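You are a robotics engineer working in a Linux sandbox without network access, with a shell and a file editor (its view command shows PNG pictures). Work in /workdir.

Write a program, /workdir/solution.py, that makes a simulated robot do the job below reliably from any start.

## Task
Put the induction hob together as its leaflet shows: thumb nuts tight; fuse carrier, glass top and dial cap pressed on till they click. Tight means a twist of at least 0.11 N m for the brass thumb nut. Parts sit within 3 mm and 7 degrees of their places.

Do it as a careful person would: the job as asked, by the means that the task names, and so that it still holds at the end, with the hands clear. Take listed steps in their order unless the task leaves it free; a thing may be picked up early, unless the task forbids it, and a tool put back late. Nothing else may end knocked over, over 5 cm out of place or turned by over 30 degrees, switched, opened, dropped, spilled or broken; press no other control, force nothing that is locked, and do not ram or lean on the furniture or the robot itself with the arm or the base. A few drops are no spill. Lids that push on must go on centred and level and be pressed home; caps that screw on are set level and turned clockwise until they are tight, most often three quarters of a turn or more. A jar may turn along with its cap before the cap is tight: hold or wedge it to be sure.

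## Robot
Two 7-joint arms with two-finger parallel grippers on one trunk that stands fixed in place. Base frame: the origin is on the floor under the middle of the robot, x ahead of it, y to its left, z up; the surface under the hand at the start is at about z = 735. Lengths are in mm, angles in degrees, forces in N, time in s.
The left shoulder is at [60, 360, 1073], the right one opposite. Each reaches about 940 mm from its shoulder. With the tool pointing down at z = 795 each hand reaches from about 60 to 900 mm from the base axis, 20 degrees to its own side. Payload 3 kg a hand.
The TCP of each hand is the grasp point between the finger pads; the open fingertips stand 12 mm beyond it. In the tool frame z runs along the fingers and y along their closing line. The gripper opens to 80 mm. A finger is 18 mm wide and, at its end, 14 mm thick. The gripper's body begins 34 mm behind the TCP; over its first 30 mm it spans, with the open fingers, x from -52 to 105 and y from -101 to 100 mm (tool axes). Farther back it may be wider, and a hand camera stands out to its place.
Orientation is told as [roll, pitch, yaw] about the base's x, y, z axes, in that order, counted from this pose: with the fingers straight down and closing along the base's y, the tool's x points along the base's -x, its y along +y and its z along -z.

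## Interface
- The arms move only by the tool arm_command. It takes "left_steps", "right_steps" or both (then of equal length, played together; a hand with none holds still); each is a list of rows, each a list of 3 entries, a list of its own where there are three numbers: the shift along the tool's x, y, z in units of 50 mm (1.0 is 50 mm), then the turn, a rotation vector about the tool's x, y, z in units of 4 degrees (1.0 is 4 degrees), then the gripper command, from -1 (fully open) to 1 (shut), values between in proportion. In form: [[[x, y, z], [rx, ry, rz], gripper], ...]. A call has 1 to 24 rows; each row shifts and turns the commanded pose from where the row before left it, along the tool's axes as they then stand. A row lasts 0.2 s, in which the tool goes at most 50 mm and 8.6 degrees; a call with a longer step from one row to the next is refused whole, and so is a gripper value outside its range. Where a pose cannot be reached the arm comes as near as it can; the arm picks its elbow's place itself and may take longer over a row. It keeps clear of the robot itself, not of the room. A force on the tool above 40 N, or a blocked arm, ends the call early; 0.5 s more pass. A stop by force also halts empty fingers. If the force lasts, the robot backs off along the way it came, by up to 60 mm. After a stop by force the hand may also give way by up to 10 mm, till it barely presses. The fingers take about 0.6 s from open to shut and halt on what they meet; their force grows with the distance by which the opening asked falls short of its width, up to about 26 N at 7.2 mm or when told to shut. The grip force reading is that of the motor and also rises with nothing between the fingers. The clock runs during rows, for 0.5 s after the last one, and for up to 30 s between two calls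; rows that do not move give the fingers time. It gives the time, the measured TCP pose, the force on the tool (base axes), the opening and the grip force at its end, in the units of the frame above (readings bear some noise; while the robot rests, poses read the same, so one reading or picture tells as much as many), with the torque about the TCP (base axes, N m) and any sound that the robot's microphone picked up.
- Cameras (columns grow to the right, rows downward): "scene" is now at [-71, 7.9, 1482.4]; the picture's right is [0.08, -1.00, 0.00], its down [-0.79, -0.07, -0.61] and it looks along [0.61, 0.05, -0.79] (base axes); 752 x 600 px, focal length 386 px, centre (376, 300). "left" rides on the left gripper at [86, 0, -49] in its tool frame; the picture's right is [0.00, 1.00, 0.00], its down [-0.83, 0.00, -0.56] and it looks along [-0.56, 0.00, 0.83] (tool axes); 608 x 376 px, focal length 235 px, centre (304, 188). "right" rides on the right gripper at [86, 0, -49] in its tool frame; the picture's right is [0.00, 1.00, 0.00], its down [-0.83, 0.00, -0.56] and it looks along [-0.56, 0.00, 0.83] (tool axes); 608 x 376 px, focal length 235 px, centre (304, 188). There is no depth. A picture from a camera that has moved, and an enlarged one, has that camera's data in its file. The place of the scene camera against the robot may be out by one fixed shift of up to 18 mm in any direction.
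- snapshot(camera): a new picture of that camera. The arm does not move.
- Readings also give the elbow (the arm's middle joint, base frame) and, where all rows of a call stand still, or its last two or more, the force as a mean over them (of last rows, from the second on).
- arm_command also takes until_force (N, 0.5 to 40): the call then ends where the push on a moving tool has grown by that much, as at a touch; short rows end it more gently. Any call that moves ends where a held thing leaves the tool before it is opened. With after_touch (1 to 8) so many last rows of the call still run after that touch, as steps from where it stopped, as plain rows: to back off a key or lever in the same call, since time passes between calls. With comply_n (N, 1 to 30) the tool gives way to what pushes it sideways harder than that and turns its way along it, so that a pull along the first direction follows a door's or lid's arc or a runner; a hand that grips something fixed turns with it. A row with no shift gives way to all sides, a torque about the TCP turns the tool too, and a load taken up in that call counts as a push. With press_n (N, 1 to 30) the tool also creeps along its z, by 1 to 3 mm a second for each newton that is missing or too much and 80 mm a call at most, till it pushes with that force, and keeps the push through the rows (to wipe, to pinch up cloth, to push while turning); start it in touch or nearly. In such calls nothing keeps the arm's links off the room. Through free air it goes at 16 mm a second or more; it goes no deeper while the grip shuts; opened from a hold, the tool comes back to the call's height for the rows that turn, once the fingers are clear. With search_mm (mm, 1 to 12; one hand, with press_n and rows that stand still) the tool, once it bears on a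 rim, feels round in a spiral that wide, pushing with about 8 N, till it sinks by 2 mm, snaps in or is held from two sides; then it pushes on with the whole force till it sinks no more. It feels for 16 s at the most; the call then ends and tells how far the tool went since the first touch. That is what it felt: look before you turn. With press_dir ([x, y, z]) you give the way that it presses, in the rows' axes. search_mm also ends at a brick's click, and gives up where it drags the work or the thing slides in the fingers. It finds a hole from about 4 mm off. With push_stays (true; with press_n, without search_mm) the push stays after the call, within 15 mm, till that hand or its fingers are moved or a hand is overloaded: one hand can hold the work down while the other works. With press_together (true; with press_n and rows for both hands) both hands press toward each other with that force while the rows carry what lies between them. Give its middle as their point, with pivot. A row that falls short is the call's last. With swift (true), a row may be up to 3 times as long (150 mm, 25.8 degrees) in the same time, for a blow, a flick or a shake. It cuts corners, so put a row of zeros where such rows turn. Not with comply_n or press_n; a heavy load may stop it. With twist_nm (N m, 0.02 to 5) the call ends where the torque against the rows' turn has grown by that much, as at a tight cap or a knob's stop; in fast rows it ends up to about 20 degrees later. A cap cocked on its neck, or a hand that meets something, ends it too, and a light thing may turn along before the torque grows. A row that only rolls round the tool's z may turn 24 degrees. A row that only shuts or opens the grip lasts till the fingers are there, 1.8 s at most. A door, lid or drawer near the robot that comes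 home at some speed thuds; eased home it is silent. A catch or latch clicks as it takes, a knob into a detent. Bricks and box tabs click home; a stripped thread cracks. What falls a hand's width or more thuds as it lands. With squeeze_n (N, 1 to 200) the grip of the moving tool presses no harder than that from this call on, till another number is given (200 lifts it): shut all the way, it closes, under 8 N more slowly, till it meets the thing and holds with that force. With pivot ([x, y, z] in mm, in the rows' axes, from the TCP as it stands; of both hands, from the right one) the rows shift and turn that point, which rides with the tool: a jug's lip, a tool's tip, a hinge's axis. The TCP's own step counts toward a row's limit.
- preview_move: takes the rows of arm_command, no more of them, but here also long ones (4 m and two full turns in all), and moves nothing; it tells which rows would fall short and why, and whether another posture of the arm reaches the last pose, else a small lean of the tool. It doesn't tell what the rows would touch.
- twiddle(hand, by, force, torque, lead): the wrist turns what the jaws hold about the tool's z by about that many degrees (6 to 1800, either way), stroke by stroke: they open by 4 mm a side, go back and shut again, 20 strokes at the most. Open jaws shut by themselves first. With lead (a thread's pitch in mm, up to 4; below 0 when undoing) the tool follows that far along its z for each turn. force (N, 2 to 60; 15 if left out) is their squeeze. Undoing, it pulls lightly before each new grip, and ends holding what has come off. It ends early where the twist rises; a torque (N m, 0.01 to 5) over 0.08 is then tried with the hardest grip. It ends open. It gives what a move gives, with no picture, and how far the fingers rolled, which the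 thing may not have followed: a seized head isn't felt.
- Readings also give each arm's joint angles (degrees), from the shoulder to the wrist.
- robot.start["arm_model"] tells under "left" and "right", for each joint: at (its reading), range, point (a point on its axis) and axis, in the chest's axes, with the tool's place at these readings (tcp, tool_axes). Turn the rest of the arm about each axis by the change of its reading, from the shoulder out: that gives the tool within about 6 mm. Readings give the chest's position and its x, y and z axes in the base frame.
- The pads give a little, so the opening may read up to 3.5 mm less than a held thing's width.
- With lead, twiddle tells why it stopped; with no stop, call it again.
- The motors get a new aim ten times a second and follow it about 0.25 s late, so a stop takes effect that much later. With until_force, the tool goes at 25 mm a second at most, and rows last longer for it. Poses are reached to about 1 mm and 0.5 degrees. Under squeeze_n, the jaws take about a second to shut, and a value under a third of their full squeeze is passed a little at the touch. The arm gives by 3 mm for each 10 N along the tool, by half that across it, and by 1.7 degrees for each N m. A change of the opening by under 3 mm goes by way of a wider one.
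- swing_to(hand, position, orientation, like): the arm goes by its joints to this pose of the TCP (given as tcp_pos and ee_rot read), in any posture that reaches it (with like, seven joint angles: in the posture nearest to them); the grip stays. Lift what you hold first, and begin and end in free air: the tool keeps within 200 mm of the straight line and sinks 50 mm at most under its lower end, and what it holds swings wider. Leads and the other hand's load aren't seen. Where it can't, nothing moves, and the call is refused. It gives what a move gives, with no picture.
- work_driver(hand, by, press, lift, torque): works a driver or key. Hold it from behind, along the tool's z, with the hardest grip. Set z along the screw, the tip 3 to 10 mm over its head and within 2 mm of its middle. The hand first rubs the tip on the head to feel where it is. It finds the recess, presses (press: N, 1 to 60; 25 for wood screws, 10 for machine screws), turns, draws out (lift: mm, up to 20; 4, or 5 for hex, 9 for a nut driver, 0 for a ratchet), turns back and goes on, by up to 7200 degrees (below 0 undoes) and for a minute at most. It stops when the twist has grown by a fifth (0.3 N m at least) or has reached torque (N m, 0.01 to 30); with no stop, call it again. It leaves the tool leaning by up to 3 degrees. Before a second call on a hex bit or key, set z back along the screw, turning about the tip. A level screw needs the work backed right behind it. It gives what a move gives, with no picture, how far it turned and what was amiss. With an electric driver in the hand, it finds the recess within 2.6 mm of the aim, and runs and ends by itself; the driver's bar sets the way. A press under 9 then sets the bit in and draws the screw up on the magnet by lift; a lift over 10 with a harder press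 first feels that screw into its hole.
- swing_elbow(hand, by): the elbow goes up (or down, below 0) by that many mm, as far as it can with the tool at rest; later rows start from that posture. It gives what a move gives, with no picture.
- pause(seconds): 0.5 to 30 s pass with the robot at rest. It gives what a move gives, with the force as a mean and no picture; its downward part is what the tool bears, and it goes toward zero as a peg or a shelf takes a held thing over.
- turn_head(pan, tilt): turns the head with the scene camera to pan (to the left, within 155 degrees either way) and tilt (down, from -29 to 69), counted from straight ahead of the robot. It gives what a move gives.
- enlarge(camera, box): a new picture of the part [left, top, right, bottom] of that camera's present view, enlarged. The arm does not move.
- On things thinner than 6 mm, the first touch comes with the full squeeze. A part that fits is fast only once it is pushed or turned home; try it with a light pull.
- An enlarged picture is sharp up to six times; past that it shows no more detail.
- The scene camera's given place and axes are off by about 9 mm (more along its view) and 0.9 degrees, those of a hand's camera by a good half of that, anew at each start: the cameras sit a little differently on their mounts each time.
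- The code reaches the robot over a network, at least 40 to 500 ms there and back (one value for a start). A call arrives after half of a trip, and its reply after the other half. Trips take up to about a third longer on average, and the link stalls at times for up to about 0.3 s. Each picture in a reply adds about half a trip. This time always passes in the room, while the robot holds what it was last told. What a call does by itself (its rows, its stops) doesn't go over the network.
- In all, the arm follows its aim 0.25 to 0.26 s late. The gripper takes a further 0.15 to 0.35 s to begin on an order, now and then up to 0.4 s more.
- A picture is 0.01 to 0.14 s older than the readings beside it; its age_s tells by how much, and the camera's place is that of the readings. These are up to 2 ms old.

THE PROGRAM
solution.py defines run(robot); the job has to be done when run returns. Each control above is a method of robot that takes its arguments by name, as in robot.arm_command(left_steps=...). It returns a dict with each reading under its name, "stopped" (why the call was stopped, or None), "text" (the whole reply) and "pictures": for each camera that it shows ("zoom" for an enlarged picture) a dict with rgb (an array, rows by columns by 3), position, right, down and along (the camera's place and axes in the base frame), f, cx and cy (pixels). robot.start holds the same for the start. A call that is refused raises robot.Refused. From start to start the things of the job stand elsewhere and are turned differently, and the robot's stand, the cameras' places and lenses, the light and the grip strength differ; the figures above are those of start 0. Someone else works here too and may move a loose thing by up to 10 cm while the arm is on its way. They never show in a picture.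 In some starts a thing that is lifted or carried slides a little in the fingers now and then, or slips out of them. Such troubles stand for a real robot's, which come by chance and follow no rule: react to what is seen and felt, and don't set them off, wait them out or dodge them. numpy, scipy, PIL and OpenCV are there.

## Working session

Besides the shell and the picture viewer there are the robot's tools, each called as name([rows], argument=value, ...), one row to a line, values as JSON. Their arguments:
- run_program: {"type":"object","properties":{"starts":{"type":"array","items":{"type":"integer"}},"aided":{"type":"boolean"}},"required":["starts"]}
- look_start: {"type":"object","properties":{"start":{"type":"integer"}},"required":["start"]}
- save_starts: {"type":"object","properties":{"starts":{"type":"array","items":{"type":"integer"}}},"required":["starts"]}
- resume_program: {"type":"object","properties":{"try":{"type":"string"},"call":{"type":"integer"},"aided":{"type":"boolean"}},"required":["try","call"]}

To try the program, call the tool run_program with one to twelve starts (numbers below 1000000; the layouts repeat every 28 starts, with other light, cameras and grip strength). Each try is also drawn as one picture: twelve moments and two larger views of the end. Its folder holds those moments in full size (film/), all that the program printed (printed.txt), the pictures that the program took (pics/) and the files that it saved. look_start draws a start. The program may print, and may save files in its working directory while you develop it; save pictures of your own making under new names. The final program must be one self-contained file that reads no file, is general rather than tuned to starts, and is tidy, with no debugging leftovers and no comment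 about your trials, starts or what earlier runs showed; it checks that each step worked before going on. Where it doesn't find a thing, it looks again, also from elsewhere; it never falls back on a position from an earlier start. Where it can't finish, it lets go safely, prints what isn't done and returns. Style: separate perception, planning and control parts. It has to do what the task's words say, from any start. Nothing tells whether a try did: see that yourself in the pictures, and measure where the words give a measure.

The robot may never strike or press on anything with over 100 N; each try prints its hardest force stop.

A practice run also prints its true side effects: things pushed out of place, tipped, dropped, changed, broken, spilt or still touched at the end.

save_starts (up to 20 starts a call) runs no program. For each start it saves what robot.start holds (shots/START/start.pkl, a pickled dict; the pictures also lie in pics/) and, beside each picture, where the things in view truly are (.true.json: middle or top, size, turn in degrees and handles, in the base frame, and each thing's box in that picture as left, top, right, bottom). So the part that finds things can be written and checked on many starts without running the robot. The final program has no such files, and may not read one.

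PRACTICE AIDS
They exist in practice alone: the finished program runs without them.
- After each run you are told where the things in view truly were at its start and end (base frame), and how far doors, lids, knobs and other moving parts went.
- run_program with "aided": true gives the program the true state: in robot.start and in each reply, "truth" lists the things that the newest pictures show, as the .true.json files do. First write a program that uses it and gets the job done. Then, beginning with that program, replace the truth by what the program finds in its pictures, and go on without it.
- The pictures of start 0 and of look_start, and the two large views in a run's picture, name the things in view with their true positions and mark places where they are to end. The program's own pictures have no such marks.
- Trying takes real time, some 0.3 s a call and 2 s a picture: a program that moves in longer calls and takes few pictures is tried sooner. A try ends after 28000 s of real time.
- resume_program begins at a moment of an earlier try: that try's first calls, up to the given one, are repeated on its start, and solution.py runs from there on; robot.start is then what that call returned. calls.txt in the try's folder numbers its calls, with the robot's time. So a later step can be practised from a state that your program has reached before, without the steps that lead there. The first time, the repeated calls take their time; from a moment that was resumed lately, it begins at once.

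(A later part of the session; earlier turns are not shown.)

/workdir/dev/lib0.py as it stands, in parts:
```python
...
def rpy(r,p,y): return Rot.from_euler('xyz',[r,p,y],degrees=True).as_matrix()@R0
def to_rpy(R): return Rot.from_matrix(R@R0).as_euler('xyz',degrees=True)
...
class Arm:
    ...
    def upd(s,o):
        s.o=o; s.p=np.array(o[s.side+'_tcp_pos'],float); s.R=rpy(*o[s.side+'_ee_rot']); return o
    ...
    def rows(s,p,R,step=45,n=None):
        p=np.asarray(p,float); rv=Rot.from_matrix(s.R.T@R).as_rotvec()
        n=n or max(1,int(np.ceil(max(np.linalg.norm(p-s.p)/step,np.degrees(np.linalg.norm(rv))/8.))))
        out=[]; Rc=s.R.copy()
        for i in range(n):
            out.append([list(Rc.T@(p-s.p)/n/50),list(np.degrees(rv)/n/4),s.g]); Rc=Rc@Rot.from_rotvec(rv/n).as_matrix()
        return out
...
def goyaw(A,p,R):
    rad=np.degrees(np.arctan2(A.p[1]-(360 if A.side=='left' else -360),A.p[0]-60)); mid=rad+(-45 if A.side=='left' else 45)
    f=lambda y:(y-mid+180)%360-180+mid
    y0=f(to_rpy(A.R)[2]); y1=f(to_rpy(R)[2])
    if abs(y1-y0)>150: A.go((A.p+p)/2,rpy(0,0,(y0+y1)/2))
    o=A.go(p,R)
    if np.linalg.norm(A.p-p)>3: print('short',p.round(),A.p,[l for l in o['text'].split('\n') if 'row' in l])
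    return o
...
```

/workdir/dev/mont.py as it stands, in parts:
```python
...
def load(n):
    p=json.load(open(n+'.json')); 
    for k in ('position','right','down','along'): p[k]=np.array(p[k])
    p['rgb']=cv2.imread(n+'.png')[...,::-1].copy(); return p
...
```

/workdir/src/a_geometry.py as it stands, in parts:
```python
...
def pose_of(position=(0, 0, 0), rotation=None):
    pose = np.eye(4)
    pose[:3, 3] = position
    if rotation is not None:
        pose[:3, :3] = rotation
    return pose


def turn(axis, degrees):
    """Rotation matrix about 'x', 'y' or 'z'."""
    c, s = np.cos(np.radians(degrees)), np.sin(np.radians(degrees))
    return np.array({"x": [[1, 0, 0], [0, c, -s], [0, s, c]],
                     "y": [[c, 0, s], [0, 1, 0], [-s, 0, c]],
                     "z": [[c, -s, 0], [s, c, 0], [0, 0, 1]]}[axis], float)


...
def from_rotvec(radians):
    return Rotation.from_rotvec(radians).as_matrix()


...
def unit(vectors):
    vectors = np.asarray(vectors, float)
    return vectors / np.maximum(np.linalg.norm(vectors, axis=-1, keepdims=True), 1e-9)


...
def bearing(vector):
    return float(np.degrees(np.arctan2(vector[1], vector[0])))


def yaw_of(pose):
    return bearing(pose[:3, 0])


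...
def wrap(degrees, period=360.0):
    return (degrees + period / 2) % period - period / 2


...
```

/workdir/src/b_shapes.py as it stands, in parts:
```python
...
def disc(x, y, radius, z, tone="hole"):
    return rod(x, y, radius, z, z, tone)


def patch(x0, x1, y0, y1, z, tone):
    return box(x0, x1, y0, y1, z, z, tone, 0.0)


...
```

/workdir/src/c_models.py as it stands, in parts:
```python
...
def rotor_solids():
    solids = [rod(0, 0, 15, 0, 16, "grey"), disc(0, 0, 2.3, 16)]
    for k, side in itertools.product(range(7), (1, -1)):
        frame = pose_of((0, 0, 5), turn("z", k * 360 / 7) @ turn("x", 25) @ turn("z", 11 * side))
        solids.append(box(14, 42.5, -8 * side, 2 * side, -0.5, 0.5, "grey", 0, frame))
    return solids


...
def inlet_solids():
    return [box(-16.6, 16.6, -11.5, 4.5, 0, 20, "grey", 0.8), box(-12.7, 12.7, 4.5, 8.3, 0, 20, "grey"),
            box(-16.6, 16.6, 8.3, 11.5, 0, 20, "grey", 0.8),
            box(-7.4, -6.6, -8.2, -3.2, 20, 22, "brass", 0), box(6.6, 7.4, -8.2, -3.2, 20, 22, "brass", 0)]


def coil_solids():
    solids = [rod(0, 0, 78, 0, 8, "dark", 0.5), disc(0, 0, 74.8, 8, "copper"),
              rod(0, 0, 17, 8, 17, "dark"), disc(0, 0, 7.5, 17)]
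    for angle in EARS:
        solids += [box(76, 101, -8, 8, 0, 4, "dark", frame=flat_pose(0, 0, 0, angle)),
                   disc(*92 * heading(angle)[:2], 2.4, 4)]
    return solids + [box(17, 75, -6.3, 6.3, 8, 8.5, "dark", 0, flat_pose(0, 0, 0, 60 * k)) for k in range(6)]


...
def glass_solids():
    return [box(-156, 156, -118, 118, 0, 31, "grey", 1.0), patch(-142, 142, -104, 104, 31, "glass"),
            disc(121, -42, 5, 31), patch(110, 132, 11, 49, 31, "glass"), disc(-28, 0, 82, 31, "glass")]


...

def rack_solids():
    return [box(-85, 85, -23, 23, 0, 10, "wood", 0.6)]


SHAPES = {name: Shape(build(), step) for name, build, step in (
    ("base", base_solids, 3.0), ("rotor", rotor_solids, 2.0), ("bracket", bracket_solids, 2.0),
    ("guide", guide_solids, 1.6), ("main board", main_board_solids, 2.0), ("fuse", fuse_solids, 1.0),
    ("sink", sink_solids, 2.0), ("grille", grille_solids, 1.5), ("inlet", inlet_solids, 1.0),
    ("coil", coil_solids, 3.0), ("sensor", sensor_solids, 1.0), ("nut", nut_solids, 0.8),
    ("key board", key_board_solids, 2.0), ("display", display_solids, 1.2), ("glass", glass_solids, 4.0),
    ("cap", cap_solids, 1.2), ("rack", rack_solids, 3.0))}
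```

View /workdir/tmp/a.png

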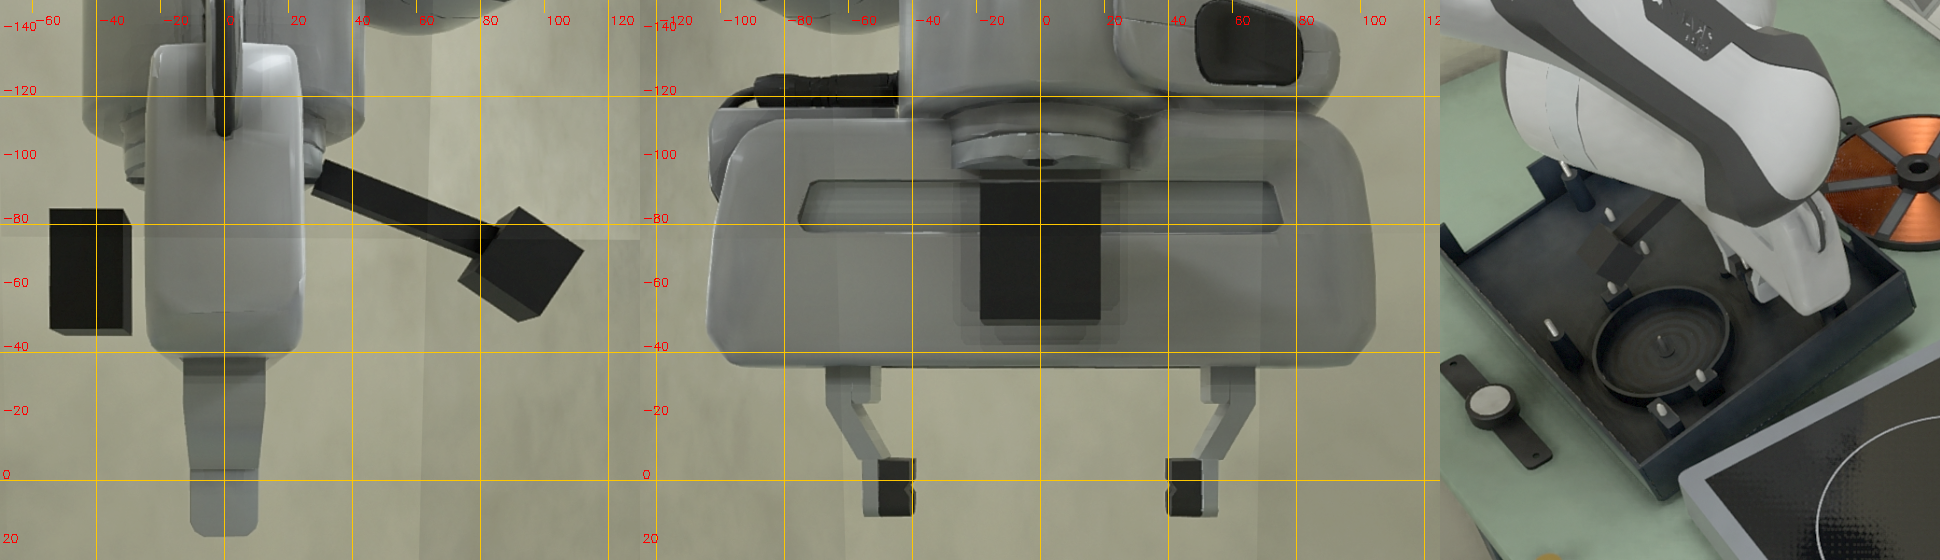

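```bash
cd /workdir
cat > dev/t1.py <<'E'
def run(robot):
    L=Arm(robot,'left'); Rr=Arm(robot,'right')
    G=np.array([458.,93,763]); Z=Rot.from_euler('z',-138.2,degrees=True).as_matrix()
    def both(pl,pr,step=20,**k):
        n=int(max(np.ceil(np.linalg.norm(pl-L.p)/step),np.ceil(np.linalg.norm(pr-Rr.p)/step),k.pop('n',1)))
        o=robot.arm_command(left_steps=L.rows(pl,L.R,n=n),right_steps=Rr.rows(pr,Rr.R,n=n),**k); L.upd(o); Rr.upd(o); return o
    def rep(t,o):
        print(t,o['clock'],o['stopped'],[(A.p.tolist(),to_rpy(A.R).round(1).tolist(),o[A.side+'_force']) for A in (L,Rr)],[l for l in o['text'].split('\n') if not l.startswith(('left_','right_','clock','chest','head','left joints','right joints'))])
    b=25
    Rl=rpy(0,-b,-48.2); Rr_=rpy(0,-b,131.8)
    off=118+11.5*np.sin(np.radians(b))+9*np.cos(np.radians(b))
    pl=G+Z@[0,-off-5,20]; pr=G+Z@[0,off+5,20]
    goyaw(L,pl+[0,0,90],Rl); goyaw(Rr,pr+[0,0,90],Rr_)
    rep('down',both(pl,pr))
    rep('squeeze',both(L.p,Rr.p,n=8,press_n=15,press_together=True))
    o=robot.pause(seconds=1); L.upd(o); Rr.upd(o); rep('pause',o)
    rep('lift',both(L.p+[0,0,30],Rr.p+[0,0,30],step=5,press_n=15,press_together=True))
    o=robot.pause(seconds=1); L.upd(o); Rr.upd(o); rep('pause',o)
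    rep('lift',both(L.p+[0,0,100],Rr.p+[0,0,100],step=10,press_n=15,press_together=True))
    o=robot.pause(seconds=3); L.upd(o); Rr.upd(o); rep('pause',o)
    robot.snapshot(camera='left');robot.snapshot(camera='right');o=robot.enlarge(camera='scene',box=[260,200,480,400])
    print([(t['name'],t['centre'],t['size'],t['yaw'],t['tilt']) for t in o['truth'] if any(k in t['name'] for k in('glass','sensor','nut','rack'))])
    d=Z@[60,0,0]
    rep('move',both(L.p+d-[0,0,120],Rr.p+d-[0,0,120],step=10,press_n=15,press_together=True))
    rep('set',both(L.p-[0,0,14],Rr.p-[0,0,14],step=2,press_n=15,press_together=True,until_force=4))
    rep('open',both(L.p+Z@[0,-10,0],Rr.p+Z@[0,10,0],step=3))
    both(L.p+[0,0,150],Rr.p+[0,0,150])
E
cat dev/lib0.py dev/t1.py > solution.py
```

```text
(no output)
```

run_program(starts=[0], aided=true)

```text
start 0: the program ran to its end; ended at 31 s after 16 calls; force stops 0; side effects: none; picture: runs/009_start0/film.png
truly, at the start (base frame, mm): hob base middle [689.0, 343.0, 761.0], turned -135.0 degrees; hob fan rotor middle [759.0, -249.0, 743.0], turned 5.0 degrees; hob fan bracket middle [587.0, 443.0, 741.0], turned -133.0 degrees; air guide middle [765.0, 15.0, 748.0], turned -132.0 degrees; hob main board middle [635.0, -121.0, 746.0], turned -132.0 degrees; hob heat sink middle [634.0, 1.0, 753.0], turned -136.0 degrees; mains inlet middle [238.0, 104.0, 745.0], turned 27.0 degrees; vent grille middle [800.0, -57.0, 747.0], turned -177.0 degrees; hob coil middle [845.0, 197.0, 744.0], turned -134.0 degrees; green key board middle [670.0, -190.0, 752.0], turned -45.0 degrees; display module middle [724.0, 55.0, 744.0], turned 133.0 degrees; red fuse carrier middle [837.0, -155.0, 744.0], turned 79.0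 degrees; brass thumb nut middle [430.0, 322.0, 741.0], turned -18.0 degrees; brass thumb nut middle [455.0, 365.0, 741.0], turned 101.0 degrees; hob glass top middle [458.0, 93.0, 778.0], turned -138.0 degrees; hob dial cap middle [322.0, 223.0, 743.0], turned -46.0 degrees
truly, at the end (base frame, mm): hob base middle [689.0, 343.0, 761.0], turned -135.0 degrees; hob fan rotor middle [759.0, -249.0, 743.0], turned 5.0 degrees; hob fan bracket middle [587.0, 443.0, 741.0], turned -133.0 degrees; air guide middle [765.0, 15.0, 748.0], turned -132.0 degrees; hob main board middle [635.0, -121.0, 746.0], turned -132.0 degrees; hob heat sink middle [634.0, 1.0, 753.0], turned -136.0 degrees; mains inlet middle [238.0, 104.0, 745.0], turned 27.0 degrees; vent grille middle [800.0, -57.0, 747.0], turned -177.0 degrees; hob coil middle [845.0, 197.0, 744.0], turned -134.0 degrees; green key board middle [670.0, -190.0, 752.0], turned -45.0 degrees; display module middle [724.0, 55.0, 744.0], turned 133.0 degrees; red fuse carrier middle [837.0, -155.0, 744.0], turned 79.0 degrees; brass thumb nut middle [430.0, 322.0, 741.0], turned -18.0 degrees; brass thumb nut middle [455.0, 365.0, 741.0], turned 101.0 degrees; hob glass top middle [454.0, 98.0, 778.0], turned -138.0 degrees; hob dial cap middle [322.0, 223.0, 743.0], turned -46.0 degrees
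0.4, -0.2, -0.1])] ['left hand out of reach, approached as far as the arm can: row 5 (row 5: joint 1, 4, 6 at its end (1 is at the shoulder); short by 11.0 mm and 1.0 degrees)']
squeeze 10.9 None [([369.9, 188.2, 792.3], [-0.6, -23.8, -48.1], [-11.8, 12.8, -0.1]), ([547.1, -5.0, 784.2], [0.0, -24.6, 131.6], [9.7, -10.4, 1.6])] []
pause 12.5 None [([369.9, 188.2, 792.3], [-0.6, -23.8, -48.1], [-10.2, 12.6, 0.5]), ([547.1, -5.0, 784.2], [0.0, -24.6, 131.6], [8.5, -10.5, 0.9])] []
lift 14.3 None [([379.9, 179.3, 822.2], [-0.3, -24.4, -48.3], [-0.2, -0.4, -0.1]), ([535.5, 7.3, 813.1], [0.2, -25.0, 131.6], [-0.2, -0.6, -0.4])] []
pause 15.9 None [([380.4, 179.1, 822.3], [-0.3, -24.4, -48.3], [-0.2, -0.3, -0.1]), ([535.6, 7.1, 813.7], [0.2, -25.0, 131.7], [0.6, -0.1, -1.0])] []
lift 18.6 None [([413.1, 142.7, 920.7], [-0.3, -24.4, -48.4], [0.0, -0.3, 0.1]), ([502.7, 44.5, 915.6], [0.2, -25.0, 131.7], [-0.8, 0.1, 0.9])] []
pause 22.2 None [([413.4, 142.7, 920.8], [-0.3, -24.4, -48.3], [-0.9, -0.1, 0.1]), ([503.0, 44.2, 915.5], [0.2, -25.0, 131.7], [-0.4, -0.9, 0.6])] []
[('hob fan bracket', [587.0, 443.0, 741.0], [126.0, 34.0, 12.0], -133.0, 0), ('brass thumb nut', [430.0, 322.0, 741.0], [18.0, 18.0, 12.0], -18.0, 0), ('brass thumb nut', [455.0, 365.0, 741.0], [18.0, 18.0, 12.0], 101.0, 0), ('hob glass top', [454.0, 98.0, 778.0], [312.0, 236.0, 31.0], -138.0, 0)]
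move 25.7 stopped in row 13 (right hand): the arm was blocked; the commanded pose is now the measured one [([408.5, 78.4, 831.9], [0.1, -26.1, -49.1], [-0.3, -0.6, -0.2]), ([442.8, 42.9, 823.8], [0.7, -26.2, 130.9], [0.3, -0.1, 1.0])] ['the left forearm leant on something, up to 23 N', 'stops so far: 1', 'stopped in row 13 (right hand): the arm was blocked; the commanded pose is now the measured one']
set 26.9 stopped in row 3 (right hand): the arm was blocked; the commanded pose is now the measured one [([409.3, 76.1, 827.8], [0.0, -25.6, -49.2], [-0.1, 0.3, 0.2]), ([446.9, 38.8, 820.5], [0.8, -25.9, 129.9], [0.1, 0.1, -0.4])] ['the left forearm leant on something, up to 32 N', 'hardest press of base, trunk or arm so far: 31 N', 'stops so far: 2', 'stopped in row 3 (right hand): the arm was blocked; the commanded pose is now the measured one']
open 28.3 None [([403.4, 83.8, 828.0], [-0.1, -25.6, -49.1], [-1.3, 0.1, 0.3]), ([453.1, 31.6, 820.6], [0.9, -25.9, 129.9], [0.0, 0.7, 0.0])] ['the left forearm leant on something, up to 5 N', 'hardest press of base, trunk or arm so far: 31 N', 'stops so far: 2']
```

```bash
cd /workdir
python3 - <<'E'
s=open('src/c_models.py').read()
s=s.replace('patch(-142, 142, -104, 104, 31, "glass")','patch(-143, 143, -105, 105, 30.5, "glass")').replace('box(-156, 156, -118, 118, 0, 31, "grey", 1.0)','box(-156.2, 156.2, -118.1, 118.1, 0, 30.5, "grey", 0.5)')
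s=s.replace('disc(121, -42, 5, 31), patch(110, 132, 11, 49, 31, "glass"), disc(-28, 0, 82, 31, "glass")','disc(121, -42, 4.7, 30.5), patch(110, 132, 10.5, 48.7, 30.5, "glass"), disc(-28, 0, 82.6, 30.5, "glass")')
s=s.replace('pose_of((0, 0, 5), turn("z", k * 360 / 7)','pose_of((0, 0, 4.5), turn("z", k * 360 / 7)').replace("box(14, 42.5, -8 * side, 2 * side,","box(14, 42.5, -7 * side, 1.4 * side,")
s=s.replace('20, 22, "brass"','20, 21.5, "brass"').replace('8, 8.5, "dark", 0, flat_pose','8, 8.3, "dark", 0, flat_pose')
s=s.replace('''def rack_solids():
    return [box(-85, 85, -23, 23, 0, 10, "wood", 0.6)]
''','''def rack_solids():
    return [box(-87, 87, -23, 23, 0, 10, "wood", 0.6)]


def rest_solids():
    return [box(x - 10, x + 10, -130, 130, 0, 28, "wood") for x in (-85, 85)]


def leaflet_solids():
    """The leaning sheet and its foot; x runs along the lower edge and y to the back."""
    return [box(-210, 210, -1, 1, 0, 298, "white", 0, pose_of(rotation=turn("x", -30))),
            box(-210, 210, 0, 150, 0, 3, "white", 0)]


def gripper_solids(opening):
    """The hand in its tool frame: body, cable box, camera and its arm, then the two fingers."""
    solids = [box(-21, 21, -102, 102, -112, -35, "white"), box(-53, -21, -17, 17, -82, -43, "dark"),
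              box(-17, 17, -20, 20, -31, 0, "dark", frame=pose_of((86, 0, -54), turn("y", -34))),
              box(20, 85, -8, 8, -100, -68, "dark")]
    for side in (1, -1):
        inner = side * opening / 2
        slant = pose_of((0, inner + side * 10.5, -6.5), turn("x", side * 31))
        solids += [box(-9, 9, inner, inner + side * 14, -6.5, 11.7, "dark"),
                   box(-10, 10, -4, 4, -22, 0, "white", frame=slant),
                   box(-10.5, 10.5, inner + side * 10, inner + side * 27, -35, -23, "white")]
    return solids
''').replace('("rack", rack_solids, 3.0))}','("rack", rack_solids, 3.0),\n    ("rest", rest_solids, 4.0), ("leaflet", leaflet_solids, 8.0))}')
open('src/c_models.py','w').write(s)
E
cat > src/f_reach.py <<'E'

# ======================================================================================
# Planning: what the arms reach and what the hands would touch
# ======================================================================================

CAMERA_IN_TOOL = pose_of((86, 0, -49.5), turn("y", -34.2) @ turn("z", 90))


@dataclass
class Posture:
    """An arm's joint angles for one pose of its tool, and how far they are from being strained."""
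    joints: np.ndarray
    elbow: np.ndarray
    wrist: np.ndarray
    slack: float
    strain: float


class Reach:
    """Inverse kinematics of one arm, for postures with the elbow up."""
    UPPER, FORE, OFFSET, WRIST_SIDE, WRIST_BACK = 316.0, 384.0, 82.5, 88.0, 207.0

    def __init__(self, side, model, chest):
        self.sign = 1 if side == "right" else -1
        self.shoulder = np.add(chest, model["point"][0])
        self.limits = np.array(model["range"], float)

    def span(self, point):
        return float(np.linalg.norm((np.asarray(point) - self.shoulder)[:2]))

    def twist(self, tool):
        """The tool's turn about its own z, counted so that the last joint can follow it throughout."""
        middle = bearing(tool[:3, 3] - self.shoulder) + self.sign * self.limits[6].mean() * -1
        return middle + wrap(yaw_of(lean_of(tool).T @ tool[:3, :3] @ TOOL_DOWN) - middle)

    def solve(self, tool):
        """The least strained posture that reaches the pose, or None."""
        def dot(a, b):
            return (a * b).sum(-1)

        def swept(a, b, axis):
            return np.degrees(np.arctan2(dot(np.cross(a, b), axis), dot(a, b)))

        x, y, z = tool[:3, :3].T
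        outward = tool[:3, 3] - self.shoulder
        roll = np.degrees(np.arctan2(outward @ y, -outward @ x)) + np.tile(np.arange(-120, 121, 6.0), 2)
        side = -np.outer(np.cos(np.radians(roll)), x) + np.outer(np.sin(np.radians(roll)), y)
        wrist = tool[:3, 3] - self.WRIST_BACK * z - self.WRIST_SIDE * side
        length = np.linalg.norm(self.shoulder - wrist, axis=1)
        home = (self.shoulder - wrist) / length[:, None]
        upper, fore = np.hypot(self.UPPER, self.OFFSET), np.hypot(self.FORE, self.OFFSET)
        kink_upper, kink_fore = np.arctan2(self.OFFSET, self.UPPER), np.arctan2(self.OFFSET, self.FORE)
        at_wrist = np.arccos(np.clip((length ** 2 + fore ** 2 - upper ** 2) / (2 * length * fore), -1, 1))
        at_elbow = np.arccos(np.clip((upper ** 2 + fore ** 2 - length ** 2) / (2 * upper * fore), -1, 1))
        share = np.cos(at_wrist + kink_fore) / np.maximum(np.hypot(dot(home, side), home @ z), 1e-6)
        branch = np.repeat([1, -1], len(roll) // 2)
        bend = np.arctan2(-home @ z, -dot(home, side)) + branch * np.arccos(np.clip(share, -1, 1))
        back = -np.cos(bend)[:, None] * side - np.sin(bend)[:, None] * z
        hinge = unit(np.cross(home, back))
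        elbow = wrist + fore * (np.cos(at_wrist)[:, None] * home + np.sin(at_wrist)[:, None] * np.cross(hinge, home))
        chord = unit(elbow - self.shoulder)
        arm = np.cos(kink_upper) * chord - np.sin(kink_upper) * np.cross(hinge, chord)
        ahead = np.where(dot(arm[:, :2], -home[:, :2]) >= 0, 1.0, -1.0)
        pan = np.arctan2(ahead * arm[:, 1], ahead * arm[:, 0])
        pitch_axis = np.stack([-np.sin(pan), np.cos(pan), 0 * pan], 1)
        joints = np.stack([
            self.sign * np.degrees(pan), ahead * np.degrees(np.arccos(arm[:, 2])),
            self.sign * swept(pitch_axis, hinge, arm), np.degrees(np.pi - at_elbow + kink_upper + kink_fore),
            self.sign * swept(hinge, np.cross(side, z), -back), wrap(90 - np.degrees(bend) - 70) + 70,
            wrap(self.sign * roll - self.limits[6].mean()) + self.limits[6].mean()], 1)
        slack = np.minimum(joints - self.limits[:, 0], self.limits[:, 1] - joints).min(1)
        slack = np.minimum(slack, upper + fore - length)
        lifted = unit(elbow - wrist - dot(elbow - wrist, home)[:, None] * home)[:, 2]
        level = np.linalg.norm(home[:, :2], axis=1)
        swivel = np.degrees(np.arccos(np.clip(lifted / np.maximum(level, 0.3), -1, 1)))
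        good = (np.abs(share) <= 1) & (slack > 0) & (swivel < 75) & (np.abs(joints[:, 4]) < 130)
        if not good.any():
            return None
        strain = np.where(good, swivel / 60 + np.abs(joints[:, 4]) / 200 + 3 * np.exp(-slack / 8), np.inf)
        best = strain.argmin()
        return Posture(joints[best], elbow[best], wrist[best], float(slack[best]), float(strain[best]))


def lean_of(tool):
    """The least rotation that takes a tool pointing straight down to this tool's direction."""
    axis = np.cross(-UP, tool[:3, 2])
    return from_rotvec(unit(axis) * np.arctan2(np.linalg.norm(axis), -tool[2, 2]))

E
cd dev; cat > iktest.py <<'E'
from core import *
from lib0 import rpy
for s in (0,2,5):
    d=pickle.load(open(f'../shots/{s}/start.pkl','rb'))
    for side in ('left','right'):
        r=Reach(side,d['arm_model'][side],d['chest position']); T=pose_of(d[side+'_tcp_pos'],rpy(*d[side+'_ee_rot'])); t=time.time(); p=r.solve(T)
        print(side,p and (p.joints,p.elbow),d[side+'_joint angles'],d[side+'_elbow'],round(r.twist(T)),round(time.time()-t,4))
r=Reach('left',d['arm_model']['left'],d['chest position']); print(d['arm_model']['right']['range'][6],CAMERA_IN_TOOL)
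for p,o,j in(([677.5,276.1,769.2],[0.1,-0.1,-45.1],[-7.3,41.3,14.9,108.5,-18.6,32.3,-25.3]),([894.0,222.5,1076.9],[-0.5,-21.9,-43.0],[4.5,63.0,7.9,24.6,6.3,75.1,-36.8]),([369.9,188.2,792.3],[-0.6,-23.8,-48.1],0),([362,196,783],[0,-5,-48.1],0)):
    q=r.solve(pose_of(p,rpy(*o))); print(q and (q.joints,q.slack),j)
E
python3 iktest.py
```

```text
left (array([ -3.23, -16.48,  -0.  , 136.17,   0.  ,  60.31,  -3.23]), array([  49.48,  359.31, 1399.42])) [-3.4, -16.5, 0.1, 136.2, 0.0, 60.3, -3.3] [51.6, 359.9, 1396.5] 0 0.0022
right (array([ 20.45,   4.57,   0.  , 118.23,   0.  ,  57.21,  20.45]), array([ 160.63, -322.57, 1381.43])) [15.6, 4.6, 5.0, 118.2, -0.5, 57.2, 20.8] [160.0, -323.0, 1380.0] 0 0.0011
left (array([43.47, 24.09,  0.  , 95.97, -0.  , 59.93, 43.47]), array([ 208.17,  219.33, 1327.79])) [40.1, 24.1, 4.0, 96.0, -1.9, 60.0, 44.7] [210.6, 223.9, 1324.1] 0 0.0014
right (array([-12.3 , -34.08,  -0.  , 160.03,   0.  ,  54.05, -12.3 ]), array([ -46.33, -336.95, 1380.96])) [-13.3, -34.1, 1.0, 160.1, 0.7, 54.1, -12.9] [-44.8, -334.3, 1380.2] 0 0.0011
left (array([  0.73,  -1.03,  -0.  , 122.48,  -0.  ,  58.54,   0.73]), array([ 136.72,  358.92, 1390.43])) [0.8, -1.0, 0.0, 122.5, 0.0, 58.5, 0.8] [137.5, 355.6, 1388.3] 0 0.0011
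right (array([  9.58,  10.6 ,   0.  , 116.34,  -0.  ,  53.06,   9.58]), array([ 197.19, -336.94, 1368.43])) [5.6, 10.6, 4.1, 116.4, -0.9, 53.1, 10.2] [196.7, -339.9, 1368.4] 0 0.001
[-209.0, 119.0] [[  0.    -0.83  -0.56  86.  ]
 [  1.     0.     0.     0.  ]
 [  0.    -0.56   0.83 -49.5 ]
 [  0.     0.     0.     1.  ]]
(array([  7.76,  39.91,  -0.03, 109.04,   0.  ,  30.9 , -37.36]), 59.085161351099416) [-7.3, 41.3, 14.9, 108.5, -18.6, 32.3, -25.3]
None [4.5, 63.0, 7.9, 24.6, 6.3, 75.1, -36.8]
(array([  81.38,   16.79,  -42.25,  155.17,  129.93,   18.32, -133.9 ]), 18.832121108260765) 0
(array([ 45.94,  13.86,  -4.52, 160.36,  62.81,   1.85, -69.22]), 13.636637289144886) 0
```

```bash
cd /workdir; ls; wc -l src/*.py dev/*.py
```

```text
dev
pics
runs
shots
solution.py
src
start0
tmp
  108 src/a_geometry.py
  166 src/b_shapes.py
  150 src/c_models.py
  208 src/d_vision.py
   88 src/f_reach.py
   11 dev/cal0.py
   11 dev/cal1.py
   14 dev/cal2.py
   22 dev/core.py
   55 dev/dims.py
   17 dev/hand.py
   10 dev/iktest.py
   68 dev/lib0.py
   16 dev/mont.py
    9 dev/reachstat.py
   39 dev/sfm.py
   27 dev/t1.py
   28 dev/topview.py
   28 dev/tri.py
 1075 total
```

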